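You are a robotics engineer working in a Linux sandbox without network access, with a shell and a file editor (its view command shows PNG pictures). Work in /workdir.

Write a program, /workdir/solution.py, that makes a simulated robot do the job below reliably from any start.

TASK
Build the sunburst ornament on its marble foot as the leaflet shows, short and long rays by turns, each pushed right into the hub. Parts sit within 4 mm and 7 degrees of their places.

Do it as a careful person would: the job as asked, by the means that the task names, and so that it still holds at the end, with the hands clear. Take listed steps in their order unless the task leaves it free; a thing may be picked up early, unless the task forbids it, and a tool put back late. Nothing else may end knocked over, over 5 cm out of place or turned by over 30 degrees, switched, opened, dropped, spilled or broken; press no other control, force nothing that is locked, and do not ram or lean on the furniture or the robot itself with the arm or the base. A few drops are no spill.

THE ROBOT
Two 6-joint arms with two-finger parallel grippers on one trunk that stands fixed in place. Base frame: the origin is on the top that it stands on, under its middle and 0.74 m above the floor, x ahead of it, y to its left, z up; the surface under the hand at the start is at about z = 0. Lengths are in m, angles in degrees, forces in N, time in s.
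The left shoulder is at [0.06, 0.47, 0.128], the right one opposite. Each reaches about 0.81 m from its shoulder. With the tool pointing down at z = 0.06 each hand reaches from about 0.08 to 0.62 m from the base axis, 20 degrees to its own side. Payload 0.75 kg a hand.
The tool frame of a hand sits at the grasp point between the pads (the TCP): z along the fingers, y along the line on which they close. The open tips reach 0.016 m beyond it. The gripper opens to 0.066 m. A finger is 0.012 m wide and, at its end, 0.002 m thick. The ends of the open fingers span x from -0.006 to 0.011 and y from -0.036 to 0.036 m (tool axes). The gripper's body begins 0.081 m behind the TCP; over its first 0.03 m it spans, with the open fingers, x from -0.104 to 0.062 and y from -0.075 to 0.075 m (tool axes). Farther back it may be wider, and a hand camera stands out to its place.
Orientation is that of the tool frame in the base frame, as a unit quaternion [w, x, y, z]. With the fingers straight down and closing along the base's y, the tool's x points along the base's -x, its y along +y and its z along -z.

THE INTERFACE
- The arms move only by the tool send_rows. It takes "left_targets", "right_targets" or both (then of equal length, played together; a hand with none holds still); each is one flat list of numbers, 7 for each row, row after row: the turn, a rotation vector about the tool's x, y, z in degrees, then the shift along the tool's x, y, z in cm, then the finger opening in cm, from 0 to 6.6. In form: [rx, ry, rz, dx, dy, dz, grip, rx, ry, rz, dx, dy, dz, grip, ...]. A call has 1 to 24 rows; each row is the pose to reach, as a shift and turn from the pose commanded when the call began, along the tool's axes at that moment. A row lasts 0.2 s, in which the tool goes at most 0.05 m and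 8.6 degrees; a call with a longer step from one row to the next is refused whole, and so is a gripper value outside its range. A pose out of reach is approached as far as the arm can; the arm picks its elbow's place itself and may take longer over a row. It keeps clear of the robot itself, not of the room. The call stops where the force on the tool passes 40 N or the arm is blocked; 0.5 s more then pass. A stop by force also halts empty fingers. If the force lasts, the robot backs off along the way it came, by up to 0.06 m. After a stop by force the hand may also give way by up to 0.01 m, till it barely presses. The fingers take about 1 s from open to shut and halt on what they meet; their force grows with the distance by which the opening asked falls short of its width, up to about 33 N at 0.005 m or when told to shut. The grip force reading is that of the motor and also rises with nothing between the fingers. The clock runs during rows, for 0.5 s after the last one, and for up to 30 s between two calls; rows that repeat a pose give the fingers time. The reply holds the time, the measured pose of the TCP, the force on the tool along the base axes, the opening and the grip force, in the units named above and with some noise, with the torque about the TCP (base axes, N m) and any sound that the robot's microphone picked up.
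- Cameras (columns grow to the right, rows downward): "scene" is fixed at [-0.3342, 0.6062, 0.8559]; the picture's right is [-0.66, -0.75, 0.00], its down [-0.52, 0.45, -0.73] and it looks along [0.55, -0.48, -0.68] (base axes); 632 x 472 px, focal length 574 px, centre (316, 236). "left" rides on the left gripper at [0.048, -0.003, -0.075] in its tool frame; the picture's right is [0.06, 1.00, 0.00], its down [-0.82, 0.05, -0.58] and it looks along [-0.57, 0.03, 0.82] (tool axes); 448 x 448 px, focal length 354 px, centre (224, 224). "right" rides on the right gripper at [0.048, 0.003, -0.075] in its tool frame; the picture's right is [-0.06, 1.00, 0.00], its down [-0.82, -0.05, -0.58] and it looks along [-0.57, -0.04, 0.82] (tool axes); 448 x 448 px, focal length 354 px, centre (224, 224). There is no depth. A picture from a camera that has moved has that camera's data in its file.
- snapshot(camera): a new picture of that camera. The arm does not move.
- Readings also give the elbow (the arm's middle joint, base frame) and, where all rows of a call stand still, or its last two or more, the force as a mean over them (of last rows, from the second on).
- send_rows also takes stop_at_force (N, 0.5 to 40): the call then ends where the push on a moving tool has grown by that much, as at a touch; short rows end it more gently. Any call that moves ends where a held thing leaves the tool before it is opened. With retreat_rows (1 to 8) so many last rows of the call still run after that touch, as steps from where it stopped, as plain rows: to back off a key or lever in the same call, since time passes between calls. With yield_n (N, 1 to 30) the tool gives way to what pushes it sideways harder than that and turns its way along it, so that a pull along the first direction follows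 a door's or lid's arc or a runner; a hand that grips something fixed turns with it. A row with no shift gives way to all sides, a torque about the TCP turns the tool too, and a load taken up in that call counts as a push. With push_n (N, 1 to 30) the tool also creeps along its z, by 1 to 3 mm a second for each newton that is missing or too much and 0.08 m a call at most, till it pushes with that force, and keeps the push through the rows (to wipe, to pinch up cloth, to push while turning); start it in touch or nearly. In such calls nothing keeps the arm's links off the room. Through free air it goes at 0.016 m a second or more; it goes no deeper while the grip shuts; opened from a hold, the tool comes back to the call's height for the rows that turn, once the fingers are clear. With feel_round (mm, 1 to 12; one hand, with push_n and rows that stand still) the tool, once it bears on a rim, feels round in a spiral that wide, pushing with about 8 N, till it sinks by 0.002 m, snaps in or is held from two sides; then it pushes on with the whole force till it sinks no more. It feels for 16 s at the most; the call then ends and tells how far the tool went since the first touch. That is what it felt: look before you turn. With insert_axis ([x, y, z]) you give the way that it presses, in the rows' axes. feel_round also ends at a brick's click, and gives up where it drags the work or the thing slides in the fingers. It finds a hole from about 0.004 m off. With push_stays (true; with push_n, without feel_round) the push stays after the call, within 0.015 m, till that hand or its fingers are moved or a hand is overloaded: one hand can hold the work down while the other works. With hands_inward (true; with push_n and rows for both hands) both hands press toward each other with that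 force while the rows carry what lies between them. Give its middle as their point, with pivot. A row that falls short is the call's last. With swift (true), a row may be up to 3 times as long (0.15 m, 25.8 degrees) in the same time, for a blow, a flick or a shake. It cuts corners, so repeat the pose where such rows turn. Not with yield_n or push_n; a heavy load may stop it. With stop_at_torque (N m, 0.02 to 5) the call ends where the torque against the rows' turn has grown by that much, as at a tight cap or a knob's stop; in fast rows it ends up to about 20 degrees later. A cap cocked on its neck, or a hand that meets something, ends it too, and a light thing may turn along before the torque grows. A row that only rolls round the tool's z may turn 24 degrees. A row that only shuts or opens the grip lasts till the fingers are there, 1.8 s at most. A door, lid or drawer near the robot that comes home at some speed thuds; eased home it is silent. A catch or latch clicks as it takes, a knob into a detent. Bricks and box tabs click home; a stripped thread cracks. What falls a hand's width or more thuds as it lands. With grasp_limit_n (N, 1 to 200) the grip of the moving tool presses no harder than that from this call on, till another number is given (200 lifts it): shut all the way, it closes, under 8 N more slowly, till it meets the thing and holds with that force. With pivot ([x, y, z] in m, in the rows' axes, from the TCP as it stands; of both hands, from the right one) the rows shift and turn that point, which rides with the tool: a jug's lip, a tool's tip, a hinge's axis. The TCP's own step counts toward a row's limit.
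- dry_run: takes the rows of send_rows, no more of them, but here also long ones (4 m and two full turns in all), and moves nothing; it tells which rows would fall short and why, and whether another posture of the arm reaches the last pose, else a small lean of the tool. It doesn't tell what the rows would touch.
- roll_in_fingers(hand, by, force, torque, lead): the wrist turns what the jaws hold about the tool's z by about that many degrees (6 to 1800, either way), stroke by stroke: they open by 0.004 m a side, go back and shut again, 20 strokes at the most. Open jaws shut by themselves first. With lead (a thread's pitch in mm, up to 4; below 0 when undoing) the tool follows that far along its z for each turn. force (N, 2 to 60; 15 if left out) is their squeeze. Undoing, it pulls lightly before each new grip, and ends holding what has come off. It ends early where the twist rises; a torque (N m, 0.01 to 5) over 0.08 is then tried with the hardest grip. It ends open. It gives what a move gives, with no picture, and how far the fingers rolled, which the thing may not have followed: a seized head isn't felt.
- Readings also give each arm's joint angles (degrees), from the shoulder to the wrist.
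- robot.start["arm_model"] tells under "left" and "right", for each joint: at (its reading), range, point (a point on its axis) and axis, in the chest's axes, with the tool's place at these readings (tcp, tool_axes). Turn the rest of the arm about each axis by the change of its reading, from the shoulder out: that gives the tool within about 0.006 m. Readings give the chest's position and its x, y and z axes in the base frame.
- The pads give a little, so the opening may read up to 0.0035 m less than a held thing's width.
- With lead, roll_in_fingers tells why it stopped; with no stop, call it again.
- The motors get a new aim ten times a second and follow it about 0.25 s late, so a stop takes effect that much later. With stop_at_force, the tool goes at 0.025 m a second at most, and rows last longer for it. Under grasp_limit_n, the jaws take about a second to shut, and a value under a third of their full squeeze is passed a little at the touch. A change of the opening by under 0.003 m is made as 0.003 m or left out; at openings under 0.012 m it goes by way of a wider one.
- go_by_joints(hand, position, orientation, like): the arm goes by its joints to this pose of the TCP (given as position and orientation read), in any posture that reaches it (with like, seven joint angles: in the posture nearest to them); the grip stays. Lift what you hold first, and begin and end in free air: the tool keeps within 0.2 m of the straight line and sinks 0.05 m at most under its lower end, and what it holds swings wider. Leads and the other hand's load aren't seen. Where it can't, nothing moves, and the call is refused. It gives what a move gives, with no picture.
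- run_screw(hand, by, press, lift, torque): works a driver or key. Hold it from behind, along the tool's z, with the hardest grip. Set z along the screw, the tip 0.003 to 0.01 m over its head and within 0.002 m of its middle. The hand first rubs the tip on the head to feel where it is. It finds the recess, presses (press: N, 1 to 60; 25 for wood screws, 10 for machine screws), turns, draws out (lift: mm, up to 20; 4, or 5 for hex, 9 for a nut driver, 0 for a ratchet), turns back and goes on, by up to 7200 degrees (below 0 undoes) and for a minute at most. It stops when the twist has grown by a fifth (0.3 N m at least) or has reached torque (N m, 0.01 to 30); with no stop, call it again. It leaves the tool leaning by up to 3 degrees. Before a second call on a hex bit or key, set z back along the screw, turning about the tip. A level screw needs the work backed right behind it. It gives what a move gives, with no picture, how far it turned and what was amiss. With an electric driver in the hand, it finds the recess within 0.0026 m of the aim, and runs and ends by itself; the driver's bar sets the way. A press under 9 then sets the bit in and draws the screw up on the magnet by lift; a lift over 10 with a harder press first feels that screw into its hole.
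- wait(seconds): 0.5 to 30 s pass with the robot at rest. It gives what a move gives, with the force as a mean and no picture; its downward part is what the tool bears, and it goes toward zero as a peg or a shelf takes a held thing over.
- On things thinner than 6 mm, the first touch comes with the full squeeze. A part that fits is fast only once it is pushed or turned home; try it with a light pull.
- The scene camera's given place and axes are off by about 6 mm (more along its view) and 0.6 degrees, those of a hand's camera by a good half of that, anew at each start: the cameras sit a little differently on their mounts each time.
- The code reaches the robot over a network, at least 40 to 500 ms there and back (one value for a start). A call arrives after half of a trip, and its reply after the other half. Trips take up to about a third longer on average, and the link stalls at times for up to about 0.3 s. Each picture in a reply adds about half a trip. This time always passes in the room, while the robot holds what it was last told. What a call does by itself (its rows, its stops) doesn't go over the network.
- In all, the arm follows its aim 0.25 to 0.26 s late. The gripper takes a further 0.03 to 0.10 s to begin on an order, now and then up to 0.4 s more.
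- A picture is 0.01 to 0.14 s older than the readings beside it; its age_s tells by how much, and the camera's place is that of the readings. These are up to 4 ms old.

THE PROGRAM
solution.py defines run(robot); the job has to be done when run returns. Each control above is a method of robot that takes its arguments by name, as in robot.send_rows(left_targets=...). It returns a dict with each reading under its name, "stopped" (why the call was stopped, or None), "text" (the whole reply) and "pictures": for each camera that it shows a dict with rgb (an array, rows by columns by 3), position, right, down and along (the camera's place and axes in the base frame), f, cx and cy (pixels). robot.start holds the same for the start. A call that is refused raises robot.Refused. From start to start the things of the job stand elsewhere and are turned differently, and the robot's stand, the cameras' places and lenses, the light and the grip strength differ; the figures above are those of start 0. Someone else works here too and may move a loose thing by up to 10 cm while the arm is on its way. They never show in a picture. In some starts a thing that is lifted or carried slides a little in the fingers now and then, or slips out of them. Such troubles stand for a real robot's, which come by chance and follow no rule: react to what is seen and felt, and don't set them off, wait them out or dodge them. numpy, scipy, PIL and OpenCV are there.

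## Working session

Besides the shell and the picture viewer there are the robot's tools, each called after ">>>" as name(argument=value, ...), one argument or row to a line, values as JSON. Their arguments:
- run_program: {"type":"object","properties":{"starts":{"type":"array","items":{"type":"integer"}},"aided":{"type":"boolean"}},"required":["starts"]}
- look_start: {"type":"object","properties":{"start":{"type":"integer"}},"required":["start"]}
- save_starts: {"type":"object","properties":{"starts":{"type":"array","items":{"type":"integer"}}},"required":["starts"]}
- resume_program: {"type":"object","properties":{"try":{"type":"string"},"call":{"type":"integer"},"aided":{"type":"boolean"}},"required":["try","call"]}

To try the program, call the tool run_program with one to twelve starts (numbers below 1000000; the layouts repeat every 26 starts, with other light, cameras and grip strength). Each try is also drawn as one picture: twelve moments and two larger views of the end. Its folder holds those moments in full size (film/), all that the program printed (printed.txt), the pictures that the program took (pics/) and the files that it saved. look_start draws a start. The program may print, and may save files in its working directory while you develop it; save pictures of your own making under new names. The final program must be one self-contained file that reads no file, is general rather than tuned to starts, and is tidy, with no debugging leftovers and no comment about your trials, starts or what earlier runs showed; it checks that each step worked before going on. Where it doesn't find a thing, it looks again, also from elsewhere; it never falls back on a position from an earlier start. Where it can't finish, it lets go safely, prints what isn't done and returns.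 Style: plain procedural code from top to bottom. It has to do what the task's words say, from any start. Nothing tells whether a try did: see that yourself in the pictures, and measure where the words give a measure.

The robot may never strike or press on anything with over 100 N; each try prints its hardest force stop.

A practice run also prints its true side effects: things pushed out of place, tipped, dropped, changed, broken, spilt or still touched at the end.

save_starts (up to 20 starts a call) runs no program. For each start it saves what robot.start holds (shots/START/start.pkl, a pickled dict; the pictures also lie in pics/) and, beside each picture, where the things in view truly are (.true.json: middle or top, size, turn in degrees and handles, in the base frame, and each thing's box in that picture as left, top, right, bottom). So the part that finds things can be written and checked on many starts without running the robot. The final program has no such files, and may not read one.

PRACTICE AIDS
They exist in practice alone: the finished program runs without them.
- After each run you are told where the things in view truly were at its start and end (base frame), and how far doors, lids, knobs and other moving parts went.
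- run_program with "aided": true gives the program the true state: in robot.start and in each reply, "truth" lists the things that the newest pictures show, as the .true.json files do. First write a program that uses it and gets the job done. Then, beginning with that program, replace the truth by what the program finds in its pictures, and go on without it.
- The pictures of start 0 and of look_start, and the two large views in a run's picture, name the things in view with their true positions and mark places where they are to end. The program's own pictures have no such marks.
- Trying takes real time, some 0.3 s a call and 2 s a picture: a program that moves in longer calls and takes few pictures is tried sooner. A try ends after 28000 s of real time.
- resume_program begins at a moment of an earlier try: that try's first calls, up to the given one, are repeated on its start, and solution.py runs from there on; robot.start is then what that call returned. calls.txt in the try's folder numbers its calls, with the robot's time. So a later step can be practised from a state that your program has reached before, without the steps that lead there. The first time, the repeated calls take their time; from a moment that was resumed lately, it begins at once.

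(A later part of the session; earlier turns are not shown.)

>>> run_program(
  starts=[1,3,6,7,9,12,15,16,17,21,23,24],
)

```text
start 1: the program ran to its end; ended at 730 s after 437 calls; force stops 2, the hardest at 40 N; side effects: none; picture: runs/019_start1/film.png
truly, at the start (base frame, m): large bead middle [0.246, 0.046, 0.016], turned -160.0 degrees; small bead middle [-0.003, 0.292, 0.011], turned -51.0 degrees; round hub middle [0.195, 0.26, 0.064], turned -69.0 degrees; short ray middle [0.191, -0.205, 0.049], turned -101.0 degrees; long ray middle [0.236, -0.239, 0.066], turned -101.0 degrees; short ray middle [0.182, -0.249, 0.049], turned -101.0 degrees; long ray middle [0.227, -0.28, 0.066], turned -101.0 degrees; short ray middle [0.174, -0.292, 0.049], turned -101.0 degrees; long ray middle [0.223, -0.324, 0.066], turned -101.0 degrees; short ray middle [0.165, -0.335, 0.049], turned -101.0 degrees; leaflet middle [0.448, 0.309, 0.133], turned -76.0 degrees; ray holder middle [0.204, -0.275, 0.014], turned -101.0 degrees; hub holder middle [0.195, 0.26, 0.019], turned -69.0 degrees
truly, at the end (base frame, m): large bead middle [0.139, 0.0, 0.048], turned -120.0 degrees; small bead middle [0.139, 0.0, 0.075], turned 17.0 degrees; round hub middle [0.14, 0.001, 0.126], turned -90.0 degrees; short ray middle [0.141, 0.027, 0.179], turned -168.0 degrees; long ray middle [0.142, 0.061, 0.174], turned -173.0 degrees; short ray middle [0.141, -0.025, 0.18], turned -16.0 degrees; long ray middle [0.142, 0.0, 0.203], turned 129.0 degrees; short ray middle [0.141, 0.059, 0.141], turned 139.0 degrees; long ray middle [0.142, -0.058, 0.176], turned 94.0 degrees; short ray middle [0.14, -0.057, 0.143], turned 174.0 degrees; leaflet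 middle [0.448, 0.309, 0.133], turned -76.0 degrees; ray holder middle [0.203, -0.275, 0.014], turned -101.0 degrees; hub holder middle [0.194, 0.259, 0.019], turned -69.0 degrees
the right arm stopped: stopped in row 2 (right hand): the force on the tool passed its limit at 40 N (the readings are from after the stop); the commanded pose is now the measured one
the right arm stopped: stopped in row 4 (right hand): the force on the tool passed its limit at 40 N (the readings are from after the stop); the commanded pose is now the measured one
not done: []

start 3: the program ran to its end; ended at 358 s after 218 calls; force stops 0; side effects: sunburst hub is still touched; picture: runs/019_start3/film.png
truly, at the start (base frame, m): large bead middle [0.181, 0.095, 0.016], turned -105.0 degrees; small bead middle [0.055, 0.144, 0.011], turned 156.0 degrees; round hub middle [0.173, 0.21, 0.064], turned -106.0 degrees; short ray middle [0.135, -0.179, 0.049], turned -110.0 degrees; long ray middle [0.174, -0.219, 0.066], turned -110.0 degrees; short ray middle [0.12, -0.221, 0.049], turned -110.0 degrees; long ray middle [0.159, -0.258, 0.066], turned -110.0 degrees; short ray middle [0.105, -0.262, 0.049], turned -110.0 degrees; long ray middle [0.148, -0.302, 0.066], turned -110.0 degrees; short ray middle [0.09, -0.304, 0.049], turned -110.0 degrees; leaflet middle [0.397, 0.284, 0.133], turned -81.0 degrees; ray holder middle [0.137, -0.25, 0.014], turned -110.0 degrees
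truly, at the end (base frame, m): large bead middle [0.14, -0.049, 0.049], turned -72.0 degrees; small bead middle [0.14, -0.05, 0.075], turned -161.0 degrees; round hub middle [0.277, 0.419, 0.32], turned -180.0 degrees; short ray middle [0.135, -0.179, 0.049], turned -110.0 degrees; long ray middle [0.174, -0.219, 0.066], turned -110.0 degrees; short ray middle [0.12, -0.221, 0.049], turned -110.0 degrees; long ray middle [0.159, -0.258, 0.066], turned -110.0 degrees; short ray middle [0.105, -0.262, 0.049], turned -110.0 degrees; long ray middle [0.148, -0.302, 0.066], turned -110.0 degrees; short ray middle [0.09, -0.304, 0.049], turned -110.0 degrees; leaflet middle [0.397, 0.284, 0.133], turned -81.0 degrees; ray holder middle [0.137, -0.25, 0.014], turned -110.0 degrees; hub holder middle [0.171, 0.21, 0.019], turned -106.0 degrees
the large bead is not where it was
the hub can't be lined up
the hub can't be lined up
the hub can't be lined up
the hub can't be lined up
not done: [('hub', 0), ('short ray', 1), ('short ray', -1), ('short ray', 3), ('short ray', -3), ('long ray', 2), ('long ray', -2), ('long ray', 0)]

start 6: the program ran to its end; ended at 590 s after 371 calls; force stops 0; side effects: none; picture: runs/019_start6/film.png
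truly, at the start (base frame, m): large bead middle [0.224, 0.017, 0.016], turned -94.0 degrees; small bead middle [0.134, 0.111, 0.011], turned 41.0 degrees; round hub middle [0.192, 0.286, 0.064], turned -101.0 degrees; short ray middle [0.227, -0.215, 0.049], turned -112.0 degrees; long ray middle [0.265, -0.256, 0.066], turned -112.0 degrees; short ray middle [0.211, -0.256, 0.049], turned -112.0 degrees; long ray middle [0.249, -0.295, 0.066], turned -112.0 degrees; short ray middle [0.194, -0.297, 0.049], turned -112.0 degrees; long ray middle [0.236, -0.338, 0.066], turned -112.0 degrees; short ray middle [0.178, -0.337, 0.049], turned -112.0 degrees; marble foot middle [0.14, 0.0, 0.053], turned -90.0 degrees; leaflet middle [0.433, 0.275, 0.133], turned -84.0 degrees; ray holder middle [0.226, -0.286, 0.014], turned -112.0 degrees; hub holder middle [0.192, 0.286, 0.019], turned -101.0 degrees
truly, at the end (base frame, m): large bead middle [0.141, 0.0, 0.048], turned -76.0 degrees; small bead middle [0.14, 0.0, 0.075], turned 56.0 degrees; round hub middle [0.14, 0.0, 0.126], turned -95.0 degrees; short ray middle [0.142, 0.024, 0.18], turned 153.0 degrees; long ray middle [0.147, 0.058, 0.176], turned -177.0 degrees; short ray middle [0.138, -0.027, 0.179], turned -18.0 degrees; long ray middle [0.14, -0.004, 0.203], turned -141.0 degrees; short ray middle [0.145, 0.057, 0.143], turned 171.0 degrees; long ray middle [0.135, -0.06, 0.174], turned 108.0 degrees; short ray middle [0.135, -0.058, 0.141], turned 178.0 degrees; leaflet middle [0.433, 0.275, 0.133], turned -84.0 degrees; ray holder middle [0.226, -0.286, 0.014], turned -112.0 degrees; hub holder middle [0.192, 0.286, 0.019], turned -101.0 degrees
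not done: []

start 7: the program ran to its end; ended at 682 s after 432 calls; force stops 0; side effects: none; picture: runs/019_start7/film.png
truly, at the start (base frame, m): small bead middle [0.147, 0.276, 0.011], turned -40.0 degrees; round hub middle [0.163, 0.071, 0.064], turned -80.0 degrees; long ray middle [0.216, -0.252, 0.066], turned -62.0 degrees; short ray middle [0.18, -0.293, 0.049], turned -62.0 degrees; long ray middle [0.234, -0.29, 0.066], turned -62.0 degrees; short ray middle [0.201, -0.332, 0.049], turned -62.0 degrees; long ray middle [0.259, -0.327, 0.066], turned -62.0 degrees; short ray middle [0.221, -0.371, 0.049], turned -62.0 degrees; leaflet middle [0.444, 0.234, 0.133], turned -80.0 degrees; ray holder middle [0.213, -0.301, 0.014], turned -62.0 degrees
truly, at the end (base frame, m): large bead middle [0.139, -0.1, 0.048], turned 52.0 degrees; round hub middle [0.14, -0.1, 0.126], turned -90.0 degrees; short ray middle [0.14, -0.042, 0.142], turned -175.0 degrees; long ray middle [0.215, -0.253, 0.066], turned -62.0 degrees; long ray middle [0.234, -0.29, 0.066], turned -62.0 degrees; short ray middle [0.14, -0.074, 0.18], turned -29.0 degrees; long ray middle [0.262, -0.329, 0.066], turned -54.0 degrees; ray holder middle [0.213, -0.301, 0.014], turned -62.0 degrees; leaflet middle [0.444, 0.234, 0.133], turned -80.0 degrees
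the right arm stopped: stopped in row 5 (right hand): the held thing left the tool; the commanded pose is now the measured one
the long ray is nowhere to be seen
the long ray is nowhere to be seen
the long ray is nowhere to be seen
not done: [('long ray', 2), ('long ray', -2), ('long ray', 0)]

start 9: the program ran to its end; ended at 697 s after 436 calls; force stops 0; side effects: none; picture: runs/019_start9/film.png
truly, at the start (base frame, m): large bead middle [0.062, 0.174, 0.016], turned 18.0 degrees; small bead middle [0.15, 0.322, 0.011], turned 56.0 degrees; round hub middle [0.219, 0.193, 0.064], turned -95.0 degrees; short ray middle [0.195, -0.203, 0.049], turned -101.0 degrees; long ray middle [0.24, -0.236, 0.066], turned -101.0 degrees; short ray middle [0.187, -0.246, 0.049], turned -101.0 degrees; long ray middle [0.231, -0.277, 0.066], turned -101.0 degrees; short ray middle [0.178, -0.289, 0.049], turned -101.0 degrees; long ray middle [0.227, -0.322, 0.066], turned -101.0 degrees; short ray middle [0.17, -0.333, 0.049], turned -101.0 degrees; leaflet middle [0.441, 0.281, 0.133], turned -73.0 degrees; ray holder middle [0.208, -0.273, 0.014], turned -101.0 degrees; hub holder middle [0.219, 0.193, 0.019], turned -95.0 degrees; marble foot middle [0.14, 0.0, 0.053], turned -90.0 degrees
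truly, at the end (base frame, m): large bead middle [0.139, 0.0, 0.048], turned 58.0 degrees; small bead middle [0.14, 0.0, 0.075], turned 96.0 degrees; round hub middle [0.14, 0.0, 0.126], turned -90.0 degrees; short ray middle [0.141, 0.058, 0.141], turned 175.0 degrees; long ray middle [0.143, 0.06, 0.174], turned -174.0 degrees; short ray middle [0.141, -0.025, 0.18], turned -22.0 degrees; long ray middle [0.141, 0.002, 0.203], turned 121.0 degrees; short ray middle [0.139, -0.057, 0.144], turned 86.0 degrees; long ray middle [0.14, -0.059, 0.176], turned 67.0 degrees; short ray middle [0.14, 0.027, 0.179], turned -107.0 degrees; leaflet middle [0.441, 0.281, 0.133], turned -73.0 degrees; ray holder middle [0.208, -0.273, 0.014], turned -101.0 degrees; hub holder middle [0.217, 0.193, 0.019], turned -95.0 degrees
the large bead can't be lined up
the long ray can't be lined up
not done: []

start 12: the program ran to its end; ended at 684 s after 410 calls; force stops 0; side effects: none; picture: runs/019_start12/film.png
truly, at the start (base frame, m): large bead middle [0.058, 0.274, 0.016], turned -90.0 degrees; small bead middle [0.227, 0.104, 0.011], turned 144.0 degrees; round hub middle [0.221, 0.266, 0.064], turned -85.0 degrees; short ray middle [0.186, -0.16, 0.049], turned -71.0 degrees; long ray middle [0.242, -0.166, 0.066], turned -71.0 degrees; short ray middle [0.201, -0.202, 0.049], turned -71.0 degrees; long ray middle [0.255, -0.206, 0.066], turned -71.0 degrees; short ray middle [0.215, -0.243, 0.049], turned -71.0 degrees; long ray middle [0.274, -0.247, 0.066], turned -71.0 degrees; short ray middle [0.229, -0.285, 0.049], turned -71.0 degrees; ray holder middle [0.232, -0.214, 0.014], turned -71.0 degrees; leaflet middle [0.431, 0.32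, 0.133], turned -75.0 degrees; hub holder middle [0.221, 0.266, 0.019], turned -85.0 degrees; marble foot middle [0.14, 0.0, 0.053], turned -90.0 degrees
truly, at the end (base frame, m): large bead middle [0.14, 0.001, 0.048], turned -13.0 degrees; small bead middle [0.14, -0.001, 0.075], turned 143.0 degrees; round hub middle [0.14, 0.0, 0.126], turned -91.0 degrees; short ray middle [0.14, 0.057, 0.143], turned -176.0 degrees; long ray middle [0.143, 0.058, 0.176], turned -114.0 degrees; short ray middle [0.139, -0.058, 0.141], turned 40.0 degrees; long ray middle [0.142, -0.004, 0.203], turned 151.0 degrees; short ray middle [0.14, 0.025, 0.18], turned -30.0 degrees; long ray middle [0.14, -0.061, 0.174], turned 66.0 degrees; short ray middle [0.14, -0.027, 0.179], turned 106.0 degrees; leaflet middle [0.431, 0.32, 0.133], turned -75.0 degrees; hub holder middle [0.22, 0.266, 0.019], turned -85.0 degrees; ray holder middle [0.232, -0.214, 0.014], turned -71.0 degrees
the small bead is not where it was
not done: []

start 15: the program ran to its end; ended at 808 s after 478 calls; force stops 0; side effects: none; picture: runs/019_start15/film.png
truly, at the start (base frame, m): large bead middle [0.277, -0.061, 0.016], turned -46.0 degrees; small bead middle [0.276, 0.069, 0.011], turned -168.0 degrees; round hub middle [0.18, 0.208, 0.064], turned -69.0 degrees; short ray middle [0.259, -0.246, 0.049], turned -129.0 degrees; long ray middle [0.283, -0.297, 0.066], turned -129.0 degrees; short ray middle [0.231, -0.28, 0.049], turned -129.0 degrees; long ray middle [0.256, -0.328, 0.066], turned -129.0 degrees; short ray middle [0.203, -0.314, 0.049], turned -129.0 degrees; long ray middle [0.231, -0.366, 0.066], turned -129.0 degrees; short ray middle [0.176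, -0.348, 0.049], turned -129.0 degrees; leaflet middle [0.452, 0.222, 0.133], turned -77.0 degrees; ray holder middle [0.237, -0.313, 0.014], turned -129.0 degrees; hub holder middle [0.18, 0.208, 0.019], turned -69.0 degrees
truly, at the end (base frame, m): large bead middle [0.14, -0.05, 0.049], turned -69.0 degrees; small bead middle [0.14, -0.05, 0.075], turned -88.0 degrees; round hub middle [0.14, -0.049, 0.126], turned -90.0 degrees; short ray middle [0.14, -0.075, 0.18], turned -23.0 degrees; long ray middle [0.139, -0.047, 0.203], turned 116.0 degrees; short ray middle [0.139, -0.023, 0.179], turned 92.0 degrees; long ray middle [0.138, 0.011, 0.175], turned -147.0 degrees; short ray middle [0.139, -0.107, 0.143], turned 136.0 degrees; long ray middle [0.14, -0.108, 0.176], turned -147.0 degrees; short ray middle [0.14, 0.008, 0.142], turned 41.0 degrees; ray holder middle [0.237, -0.314, 0.014], turned -129.0 degrees; leaflet middle [0.452, 0.222, 0.133], turned -77.0 degrees; hub holder middle [0.18, 0.207, 0.019], turned -69.0 degrees
the short ray can't be lined up
not done: []

start 16: the program ran to its end; ended at 130 s after 66 calls; force stops 0; side effects: none; picture: runs/019_start16/film.png
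truly, at the start (base frame, m): large bead middle [0.241, 0.194, 0.016], turned -137.0 degrees; small bead middle [0.039, 0.155, 0.011], turned 100.0 degrees; round hub middle [0.19, 0.343, 0.064], turned -115.0 degrees; short ray middle [0.147, -0.035, 0.049], turned -72.0 degrees; long ray middle [0.203, -0.042, 0.066], turned -72.0 degrees; short ray middle [0.161, -0.077, 0.049], turned -72.0 degrees; long ray middle [0.215, -0.082, 0.066], turned -72.0 degrees; short ray middle [0.174, -0.119, 0.049], turned -72.0 degrees; long ray middle [0.233, -0.124, 0.066], turned -72.0 degrees; short ray middle [0.188, -0.161, 0.049], turned -72.0 degrees; leaflet middle [0.433, 0.469, 0.133], turned -70.0 degrees; ray holder middle [0.192, -0.09, 0.014], turned -72.0 degrees; marble foot middle [0.14, 0.1, 0.053], turned -90.0 degrees; hub holder middle [0.19, 0.343, 0.019], turned -115.0 degrees
truly, at the end (base frame, m): large bead middle [0.141, 0.1, 0.049], turned -132.0 degrees; small bead middle [0.039, 0.155, 0.011], turned 100.0 degrees; round hub middle [0.19, 0.343, 0.064], turned -115.0 degrees; short ray middle [0.147, -0.035, 0.049], turned -72.0 degrees; long ray middle [0.203, -0.042, 0.066], turned -72.0 degrees; short ray middle [0.161, -0.077, 0.049], turned -72.0 degrees; long ray middle [0.215, -0.082, 0.066], turned -72.0 degrees; short ray middle [0.174, -0.119, 0.049], turned -72.0 degrees; long ray middle [0.233, -0.124, 0.066], turned -72.0 degrees; short ray middle [0.188, -0.161, 0.049], turned -72.0 degrees; leaflet middle [0.433, 0.469, 0.133], turned -70.0 degrees; hub holder middle [0.19, 0.343, 0.019], turned -115.0 degrees
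no small bead is in reach
no small bead is in reach
no small bead is in reach
no small bead is in reach
not done: [('small bead', 0), ('hub', 0), ('short ray', 1), ('short ray', -1), ('short ray', 3), ('short ray', -3), ('long ray', 2), ('long ray', -2), ('long ray', 0)]

start 17: the program ran to its end; ended at 694 s after 431 calls; force stops 0; side effects: none; picture: runs/019_start17/film.png
truly, at the start (base frame, m): large bead middle [0.164, 0.116, 0.016], turned -73.0 degrees; small bead middle [0.056, 0.306, 0.011], turned -95.0 degrees; round hub middle [0.184, 0.274, 0.064], turned -107.0 degrees; short ray middle [0.182, -0.137, 0.049], turned -90.0 degrees; long ray middle [0.233, -0.162, 0.066], turned -90.0 degrees; short ray middle [0.182, -0.181, 0.049], turned -90.0 degrees; long ray middle [0.232, -0.204, 0.066], turned -90.0 degrees; short ray middle [0.182, -0.225, 0.049], turned -90.0 degrees; long ray middle [0.236, -0.248, 0.066], turned -90.0 degrees; short ray middle [0.182, -0.269, 0.049], turned -90.0 degrees; ray holder middle [0.208, -0.204, 0.014], turned -90.0 degrees; marble foot middle [0.14, 0.0, 0.053], turned -90.0 degrees; leaflet middle [0.419, 0.323, 0.133], turned -75.0 degrees; hub holder middle [0.184, 0.274, 0.019], turned -107.0 degrees
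truly, at the end (base frame, m): large bead middle [0.14, 0.0, 0.048], turned 11.0 degrees; small bead middle [0.14, 0.0, 0.075], turned -60.0 degrees; round hub middle [0.14, 0.0, 0.126], turned -91.0 degrees; short ray middle [0.141, 0.027, 0.179], turned -140.0 degrees; long ray middle [0.143, 0.061, 0.174], turned -123.0 degrees; short ray middle [0.141, 0.058, 0.141], turned 166.0 degrees; long ray middle [0.14, 0.002, 0.203], turned -67.0 degrees; short ray middle [0.14, -0.057, 0.143], turned 52.0 degrees; long ray middle [0.139, -0.058, 0.176], turned 112.0 degrees; short ray middle [0.14, -0.025, 0.18], turned -66.0 degrees; leaflet middle [0.419, 0.323, 0.133], turned -75.0 degrees; hub holder middle [0.184, 0.274, 0.019], turned -107.0 degrees; ray holder middle [0.208, -0.203, 0.014], turned -90.0 degrees
not done: []

start 21: the program ran to its end; ended at 388 s after 211 calls; force stops 2, the hardest at 40 N; side effects: none; picture: runs/019_start21/film.png
truly, at the start (base frame, m): large bead middle [0.164, -0.133, 0.016], turned -73.0 degrees; small bead middle [0.053, 0.119, 0.011], turned -4.0 degrees; round hub middle [0.161, 0.278, 0.064], turned -56.0 degrees; short ray middle [0.181, -0.206, 0.049], turned -96.0 degrees; long ray middle [0.229, -0.235, 0.066], turned -96.0 degrees; short ray middle [0.177, -0.25, 0.049], turned -96.0 degrees; long ray middle [0.224, -0.277, 0.066], turned -96.0 degrees; short ray middle [0.172, -0.294, 0.049], turned -96.0 degrees; long ray middle [0.223, -0.322, 0.066], turned -96.0 degrees; short ray middle [0.167, -0.337, 0.049], turned -96.0 degrees; marble foot middle [0.14, 0.0, 0.053], turned -90.0 degrees; ray holder middle [0.2, -0.275, 0.014], turned -96.0 degrees; hub holder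 middle [0.161, 0.278, 0.019], turned -56.0 degrees; leaflet middle [0.409, 0.382, 0.133], turned -78.0 degrees
truly, at the end (base frame, m): large bead middle [0.14, 0.0, 0.049], turned 60.0 degrees; small bead middle [0.14, 0.0, 0.075], turned 27.0 degrees; round hub middle [0.286, 0.015, 0.009], turned 76.0 degrees; short ray middle [0.181, -0.206, 0.049], turned -96.0 degrees; long ray middle [0.229, -0.235, 0.066], turned -96.0 degrees; short ray middle [0.177, -0.25, 0.049], turned -96.0 degrees; long ray middle [0.224, -0.277, 0.066], turned -96.0 degrees; short ray middle [0.172, -0.294, 0.049], turned -96.0 degrees; long ray middle [0.223, -0.322, 0.066], turned -96.0 degrees; short ray middle [0.167, -0.337, 0.049], turned -96.0 degrees; marble foot middle [0.14, 0.0, 0.053], turned -90.0 degrees; hub holder middle [0.161, 0.278, 0.019], turned -56.0 degrees; ray holder middle [0.2, -0.275, 0.014], turned -96.0 degrees; leaflet middle [0.409, 0.382, 0.133], turned -78.0 degrees
the left arm doesn't reach that far
the left arm stopped: stopped in row 6 (left hand): the force on the tool passed its limit at 40 N (the readings are from after the stop) (hand on the other arm); the commanded pose is now the measured one
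the right arm finds no way there
the right arm finds no way there
CRASH Failed('the left arm stopped: stopped in row 7 (left hand): the force on the tool passed its limit at 40 N (the readings are from after the stop) (hand on the other arm); the commanded pose is now the measured one')

start 23: the program ran to its end; ended at 744 s after 452 calls; force stops 0; side effects: none; picture: runs/019_start23/film.png
truly, at the start (base frame, m): large bead middle [0.262, 0.069, 0.016], turned -97.0 degrees; small bead middle [0.095, 0.267, 0.011], turned -82.0 degrees; round hub middle [0.184, 0.266, 0.064], turned -82.0 degrees; short ray middle [0.166, -0.056, 0.049], turned -117.0 degrees; long ray middle [0.2, -0.1, 0.066], turned -117.0 degrees; short ray middle [0.146, -0.095, 0.049], turned -117.0 degrees; long ray middle [0.181, -0.137, 0.066], turned -117.0 degrees; short ray middle [0.126, -0.134, 0.049], turned -117.0 degrees; long ray middle [0.164, -0.179, 0.066], turned -117.0 degrees; short ray middle [0.106, -0.173, 0.049], turned -117.0 degrees; ray holder middle [0.159, -0.126, 0.014], turned -117.0 degrees; leaflet middle [0.402, 0.333, 0.133], turned -77.0 degrees; marble foot middle [0.14, 0.1, 0.053], turned -90.0 degrees; hub holder middle [0.184, 0.266, 0.019], turned -82.0 degrees
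truly, at the end (base frame, m): large bead middle [0.141, 0.1, 0.048], turned -27.0 degrees; small bead middle [0.14, 0.099, 0.075], turned -96.0 degrees; round hub middle [0.14, 0.101, 0.126], turned 90.0 degrees; short ray middle [0.139, 0.076, 0.18], turned -115.0 degrees; long ray middle [0.141, 0.161, 0.174], turned -97.0 degrees; short ray middle [0.139, 0.128, 0.179], turned 167.0 degrees; long ray middle [0.139, 0.104, 0.203], turned -155.0 degrees; short ray middle [0.14, 0.159, 0.141], turned 167.0 degrees; long ray middle [0.142, 0.042, 0.176], turned -112.0 degrees; short ray middle [0.14, 0.043, 0.143], turned -4.0 degrees; leaflet middle [0.402, 0.333, 0.133], turned -77.0 degrees; hub holder middle [0.184, 0.266, 0.019], turned -82.0 degrees
the large bead can't be lined up
the short ray can't be lined up
the short ray can't be lined up
not done: []

start 24: the program ran to its end; ended at 738 s after 442 calls; force stops 0; side effects: sunburst ray1 is still touched; picture: runs/019_start24/film.png
truly, at the start (base frame, m): large bead middle [0.081, 0.183, 0.016], turned 5.0 degrees; small bead middle [0.017, 0.264, 0.011], turned 89.0 degrees; round hub middle [0.19, 0.203, 0.064], turned -127.0 degrees; short ray middle [0.168, -0.169, 0.049], turned -74.0 degrees; long ray middle [0.223, -0.178, 0.066], turned -74.0 degrees; short ray middle [0.18, -0.211, 0.049], turned -74.0 degrees; long ray middle [0.234, -0.218, 0.066], turned -74.0 degrees; short ray middle [0.192, -0.253, 0.049], turned -74.0 degrees; long ray middle [0.25, -0.261, 0.066], turned -74.0 degrees; short ray middle [0.204, -0.296, 0.049], turned -74.0 degrees; ray holder middle [0.211, -0.225, 0.014], turned -74.0 degrees; leaflet middle [0.432, 0.296, 0.133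], turned -83.0 degrees; marble foot middle [0.14, 0.0, 0.053], turned -90.0 degrees; hub holder middle [0.19, 0.203, 0.019], turned -127.0 degrees
truly, at the end (base frame, m): large bead middle [0.141, 0.0, 0.048], turned 52.0 degrees; small bead middle [0.141, 0.0, 0.075], turned 82.0 degrees; round hub middle [0.14, -0.001, 0.127], turned -91.0 degrees; short ray middle [0.141, 0.056, 0.145], turned -174.0 degrees; long ray middle [0.235, 0.422, 0.305], turned 54.0 degrees; short ray middle [0.139, -0.059, 0.14], turned 37.0 degrees; long ray middle [0.234, -0.218, 0.066], turned -74.0 degrees; short ray middle [0.14, 0.022, 0.181], turned -34.0 degrees; long ray middle [0.139, -0.063, 0.173], turned 115.0 degrees; short ray middle [0.139, -0.029, 0.179], turned -49.0 degrees; leaflet middle [0.432, 0.296, 0.133], turned -83.0 degrees; ray holder middle [0.211, -0.225, 0.014], turned -74.0 degrees; hub holder middle [0.189, 0.203, 0.019], turned -126.0 degrees
the small bead is not where it was
the long ray can't be lined up
the long ray can't be lined up
the long ray can't be lined up
the long ray can't be lined up
not done: [('long ray', -2), ('long ray', 0)]
```

```bash
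cd /workdir && for s in 1 6 9 12 17 23; do echo "== $s"; grep FITTED runs/019_start$s/dev.txt | tail -8 | sed 's/.*FITTED//' | cut -c1-130 | tr -s ' '; done | head -54; echo; grep -v " pic " runs/019_start21/dev.txt | sed -n '/PICK hub/,$p' | head -40 | cut -c1-190
```

```text
== 1
 hub foot [-0.08 0.5 0.38] True hub [ -0.6 0.38 125.38] rot [ 0.17 -0.75 0.11]
 short ray 1 hub [-0.58 0.05 1.04] True hub [ -0.23 0.42 125.27] rot [0.05 0.19 0.05]
 short ray 0 hub [1.03 0.55 0.76] True hub [ 0.4 0.31 125.2 ] rot [-0.69 0.67 -0.18]
 short ray 3 hub [-0.16 -0.5 -0.19] True hub [ 0.15 0.53 125.8 ] rot [-0.67 0.63 0.15]
 short ray 2 hub [0.6 0.11 0.09] True hub [ -0.55 0.3 125.32] rot [-0.34 -0.85 -0.15]
 long ray 2 hub [-1.35 2.64 1.72] True hub [ 1.14 0.14 125.73] rot [-1.31 2.37 0.23]
 long ray 0 hub [ 0.77 -0.27 0.06] True hub [ -0. 0.46 125.73] rot [-0.26 0.59 -0.07]
 long ray 1 hub [ 0.07 -0.69 0.83] True hub [ -1.22 0.46 125.55] rot [-0.37 -0.99 0.13]
== 6
 hub foot [-0.05 -0.43 0.42] True hub [ -0.64 -0.29 125.41] rot [-0.2 -0.84 -0.13]
 short ray 1 hub [-0.59 -0.31 1.25] True hub [ -0.17 -0.1 125.18] rot [-0.01 0.42 0.06]
 short ray 0 hub [1.17 0.15 1.06] True hub [ -0.19 -0.41 124.91] rot [-0.21 1.01 -0.27]
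 short ray 3 hub [-0.02 -0.14 1.21] True hub [ -0.09 0.08 125.58] rot [-0.39 1.18 -0.17]
 short ray 2 hub [-0.01 -0.15 0.09] True hub [ 0.5 0.09 125.77] rot [ 0. 1.25 -0.57]
 long ray 2 hub [ 0.39 -0.73 0.29] True hub [ 1.15 0.67 125.97] rot [ 0.05 2.82 -0.1 ]
 long ray 0 hub [ 0.72 -0.26 0.39] True hub [ 0.43 0.18 125.48] rot [ 0.09 0.69 -4.98]
 long ray 1 hub [-0.39 0.16 0.76] True hub [ 0.49 0.14 125.08] rot [ 0.11 0.92 -4.73]
== 9
 hub foot [0.06 0.17 0.57] True hub [ 0.64 0.23 125.57] rot [-0.09 0.84 -0.24]
 short ray 1 hub [-0.43 0.3 0.87] True hub [ 0.44 0.23 125.66] rot [-0.01 0.19 0.19]
 short ray 3 hub [ 0.62 -0.33 0.72] True hub [ -0.4 0.01 125.36] rot [ 0.03 -0.53 0.31]
 short ray 2 hub [-0.17 -0.17 0.52] True hub [ 0.45 0.17 125.79] rot [-0.9 1.21 0.91]
 short ray 0 hub [0.74 0.74 0.11] True hub [ -0.84 -2.03 124.49] rot [ 0.49 0.18 -0.45]
 long ray 2 hub [-1.52 0.74 0.42] True hub [ 1.06 -0.31 125.77] rot [-0.14 1.27 -0.3 ]
 long ray 0 hub [ 0.44 -0.59 0.77] True hub [ 0.07 0.94 125.39] rot [-0.23 -0.34 -0.65]
 long ray 1 hub [-0.62 0.43 -0.29] True hub [ -0.09 0.68 125.43] rot [-0.24 -0.75 -0.46]
== 12
 hub foot [0.12 0.64 0.5 ] True hub [ 0.66 0.6 125.5 ] rot [ 0.05 0.77 -0.4 ]
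 short ray 3 hub [-0.5 0.36 0.85] True hub [ 0.18 0.22 125.21] rot [-0.02 0.63 -0.36]
 short ray 2 hub [0.47 0.54 1.2 ] True hub [ 0.59 0.17 125.02] rot [ 0.43 1.4 -0.63]
 short ray 1 hub [-0.03 -0.36 0.21] True hub [ 0.27 0.51 125.57] rot [-0.11 1.05 -0.17]
 short ray 0 hub [ 0.6 -0.04 0.21] True hub [ -0.24 0.52 125.21] rot [-0.06 -0.12 -0.19]
 long ray 2 hub [-0.9 0.1 -2.09] True hub [ 1.29 -0.13 125.69] rot [-1.15 3.01 -0.48]
 long ray 0 hub [ 1.28 -0.35 0.92] True hub [ 0.19 0.4 125.18] rot [ 0.11 1.01 -0.97]
 long ray 1 hub [-0.28 -0.29 0.6 ] True hub [ 0.35 0.09 125.1 ] rot [ 0.11 0.98 -0.88]
== 17
 hub foot [ 0.16 -0.38 0.27] True hub [ 0.57 -0.28 125.27] rot [-0.15 0.59 -0.56]
 short ray 3 hub [-0.43 0.21 0.64] True hub [ 0.06 -0.21 125.28] rot [-0.15 0.36 0.16]
 short ray 0 hub [ 1.85 -0.04 0.85] True hub [ -0.44 0.13 124.79] rot [-0.11 0.16 -0.21]
 short ray 2 hub [-0.61 0.24 1.24] True hub [ 0.2 0.3 125.38] rot [-0.12 0.96 0.13]
 short ray 1 hub [ 0.86 -0.06 0.9 ] True hub [ 0.66 -0.01 125.23] rot [-0.1 1.13 -2.23]
 long ray 2 hub [-0.25 0.26 0.82] True hub [ 1.24 0.26 125.59] rot [-0.21 2.63 -0.8 ]
 long ray 0 hub [ 0.36 -0.48 0.74] True hub [ 0.36 0.2 125.21] rot [-0.09 0.96 -0.83]
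 long ray 1 hub [ 0.06 -0.57 0.87] True hub [ -0.59 0.36 124.93] rot [-0.05 -0.83 -1.15]
== 23
 hub foot [ 0.51 -0.18 0.59] True hub [ 0.16 -0.17 125.59] rot [-0.03 -0.51 0.02]
 short ray 0 hub [-0.36 -0.24 0.03] True hub [ 0.16 0.13 125.64] rot [-0.06 0.53 -0.09]
 short ray 1 hub [0.69 0.39 0.22] True hub [ 0.48 -0.16 126.12] rot [-0.13 0.66 -0.39]
 short ray 3 hub [-0.18 -0.02 0.07] True hub [ 0.26 -0.37 126.08] rot [ 0.25 0.9 -0.27]
 short ray 2 hub [0.38 0.45 0.38] True hub [ -0.29 -0.1 125.58] rot [ 0.08 -1.16 0.01]
 long ray 2 hub [-0.49 -0.86 -0.43] True hub [ 1.14 0.01 126.01] rot [0.11 2.16 1.21]
 long ray 0 hub [ 0.69 -0.03 -0.28] True hub [ -1.01 0.28 125.92] rot [ 0.05 -1.01 0.18]
 long ray 1 hub [0.73 0.82 0.73] True hub [ -0.83 0.3 125.7 ] rot [ 0.08 -1.14 0.3 ]

[140 t252 r376] PICK hub left
[141 t255 r378] grip left 36 -> 36.4 mm 0.1 N
[144 t265 r389] go close_on left [-60.  31.  96.  -3. 118.  -3.] cost 5.9 best 5.9 of 100
[147 t270 r395] creep 2 calls; miss [-0.73 -0.97 -0.26] rot [0.15 0.23 0.11]
[149 t273 r400] grip left 0 -> 17.7 mm 24.7 N
[151 t275 r405]   in hand pad [ 0.33  0.01 11.39] lean 65 roll -1 w 17.7
[151 t275 r405] INSERT hub left
[154 t284 r415]    mouth [-1.39 -1.2  37.59] (entry 20) tilt 0.4 +-0.39 F [5.2, -14.2, -6.2] off [ 0.11 -0.02 -0.33  0.04 -0.08 -0.53] w 17.7
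[154 t284 r415] go insert left [ -75.   -2.  127. -124.   16.  -48.] cost 4.1 best 4.1 of 1
[156 t287 r418] go move_to_view right [ 45.  24. 117.  94.  87.  32.] cost 2.8 best 2.8 of 79
[158 t287 r424]    seen  [ 0.71 -1.13 34.02] tilt 1.5 +-0.25
[159 t291 r427]    mouth [-2.06 -1.03 19.65] (entry 20) tilt 0.7 +-0.25 F [-0.3, -1.4, 3.2] off [ 0.36  0.   -0.24 -0.    0.74 -0.  ] w 17.7
[160 t293 r430]    mouth [-1.46  0.4  20.18] (entry 20) tilt 0.3 +-0.25 F [-0.5, -1.3, 2.3] off [-0.02 -0.11 -0.36  0.92 -0.06 -1.18] w 17.7
[161 t295 r433]    mouth [-0.74  1.94 20.63] (entry 20) tilt 0.4 +-0.25 F [-1.4, 1.5, 2.2] off [-0.13 -0.2  -0.17  0.91  0.04 -1.28] w 17.7
[162 t297 r436]    mouth [ 0.69  0.   23.1 ] (entry 20) tilt 0.1 +-0.25 F [-1.7, -0.9, 1.8] off [ 0.05 -0.09  0.05  0.58 -0.04 -0.62] w 17.7
[162 t297 r436] creep 4 calls; miss [ 0.39 -0.01  0.57] rot [0.03 0.11 0.07]
[164 t297 r441]    seen  [ 1.85  0.71 23.01] tilt 1.5 +-0.36
[165 t301 r444]    mouth [-0.04  0.73 23.15] (entry 20) tilt 0.1 +-0.36 F [-1.6, -1.0, 1.0] off [-0.15 -0.02  0.12 -1.04 -0.07  0.82] w 17.7
[166 t302 r446]    mouth [-0.96  0.81 22.39] (entry 20) tilt 0.0 +-0.36 F [-1.0, -0.8, 2.5] off [-0.25  0.03 -0.15 -0.42 -0.28  0.22] w 17.7
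[167 t304 r448]    mouth [-0.74 -0.82 22.91] (entry 20) tilt 0.1 +-0.36 F [-0.5, 0.6, 3.1] off [ 0.07  0.13 -0.16 -0.02  0.02  0.13] w 17.7
[168 t306 r450]    mouth [-0.65 -1.41 22.64] (entry 20) tilt 0.2 +-0.36 F [-1.4, 0.5, 1.3] off [ 0.12  0.09 -0.08 -0.71  0.02  0.64] w 17.7
[168 t306 r450] creep 4 calls; miss [-0.61  1.41 -0.41] rot [-0.19 -0.15  0.1 ]
[170 t306 r456]    seen  [-0.45 -1.78 22.52] tilt 0.3 +-0.21
[171 t310 r459]    mouth [-0.36 -0.19 23.51] (entry 20) tilt 0.2 +-0.21 F [-0.1, 1.1, 2.8] off [ 0.16  0.16 -0.07  0.29  0.29 -0.32] w 17.7
[171 t310 r459] creep 1 calls; miss [ 0.29  0.18 -0.56] rot [ 0.16 -0.01  0.13]
[173 t310 r462]    seen  [-0.36 -0.04 23.47] tilt 0.2 +-0.17
[174 t314 r465]    mouth [ 1.78 -0.71 18.53] (entry 20) tilt 0.5 +-0.17 F [0.0, -0.1, 5.1] off [0.15 0.25 0.28 0.12 0.1  0.25] w 17.7
[175 t315 r467]    mouth [-2.28 -1.31 26.48] (entry 20) tilt 0.3 +-0.17 F [2.5, -1.6, -7.9] off [-0.1  -0.06 -0.49 -0.07 -0.46 -0.26] w 17.7
[177 t319 r472] go move_to_view right [ 69.  -9. 144. 127.  33. -41.] cost 4.4 best 4.4 of 66
[179 t319 r478]    seen  [-0.04 -1.05 28.36] tilt 1.1 +-0.31
[180 t323 r481]    mouth [ 0.27 -0.84 21.17] (entry 20) tilt 0.2 +-0.31 F [-0.4, 1.7, 1.5] off [ 0.23 -0.22 -0.02  0.8   0.28 -0.47] w 17.7
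[181 t325 r484]    mouth [ 1.14 -0.62 22.44] (entry 20) tilt 0.3 +-0.31 F [-0.9, 0.6, 2.4] off [-0.13 -0.28  0.06  0.7  -0.58 -0.77] w 17.7
[182 t327 r486]    mouth [-0.27  0.67 22.6 ] (entry 20) tilt 0.2 +-0.31 F [-2.0, 3.3, 0.3] off [-0.12 -0.04  0.08 -0.99 -0.05  0.74] w 17.7
[183 t329 r488]    mouth [ 0.35  0.97 24.93] (entry 20) tilt 0.2 +-0.31 F [-0.6, 0.3, 1.4] off [-0.02  0.18  0.07  0.2   0.16 -0.17] w 17.7
[183 t329 r488] creep 4 calls; miss [ 1.85 -0.99 -0.64] rot [0.22 0.21 0.02]
[185 t329 r498]    seen  [ 0.5   0.84 24.93] tilt 0.2 +-0.25
[186 t334 r502]    mouth [ 0.73 -0.08 24.22] (entry 20) tilt 0.2 +-0.25 F [-1.1, -1.3, 2.9] off [-0.03  0.03  0.09  0.1  -0.16 -0.23] w 17.7
[187 t335 r504]    mouth [ 0.39 -0.17 23.95] (entry 20) tilt 0.1 +-0.25 F [0.2, 0.6, 3.3] off [ 0.1   0.07  0.1  -0.22  0.17  0.25] w 17.7
[187 t335 r504] creep 2 calls; miss [ 1.03  0.16 -0.12] rot [0.06 0.04 0.05]
[189 t335 r509]    seen  [ 0.49 -0.1  23.99] tilt 0.1 +-0.22
```

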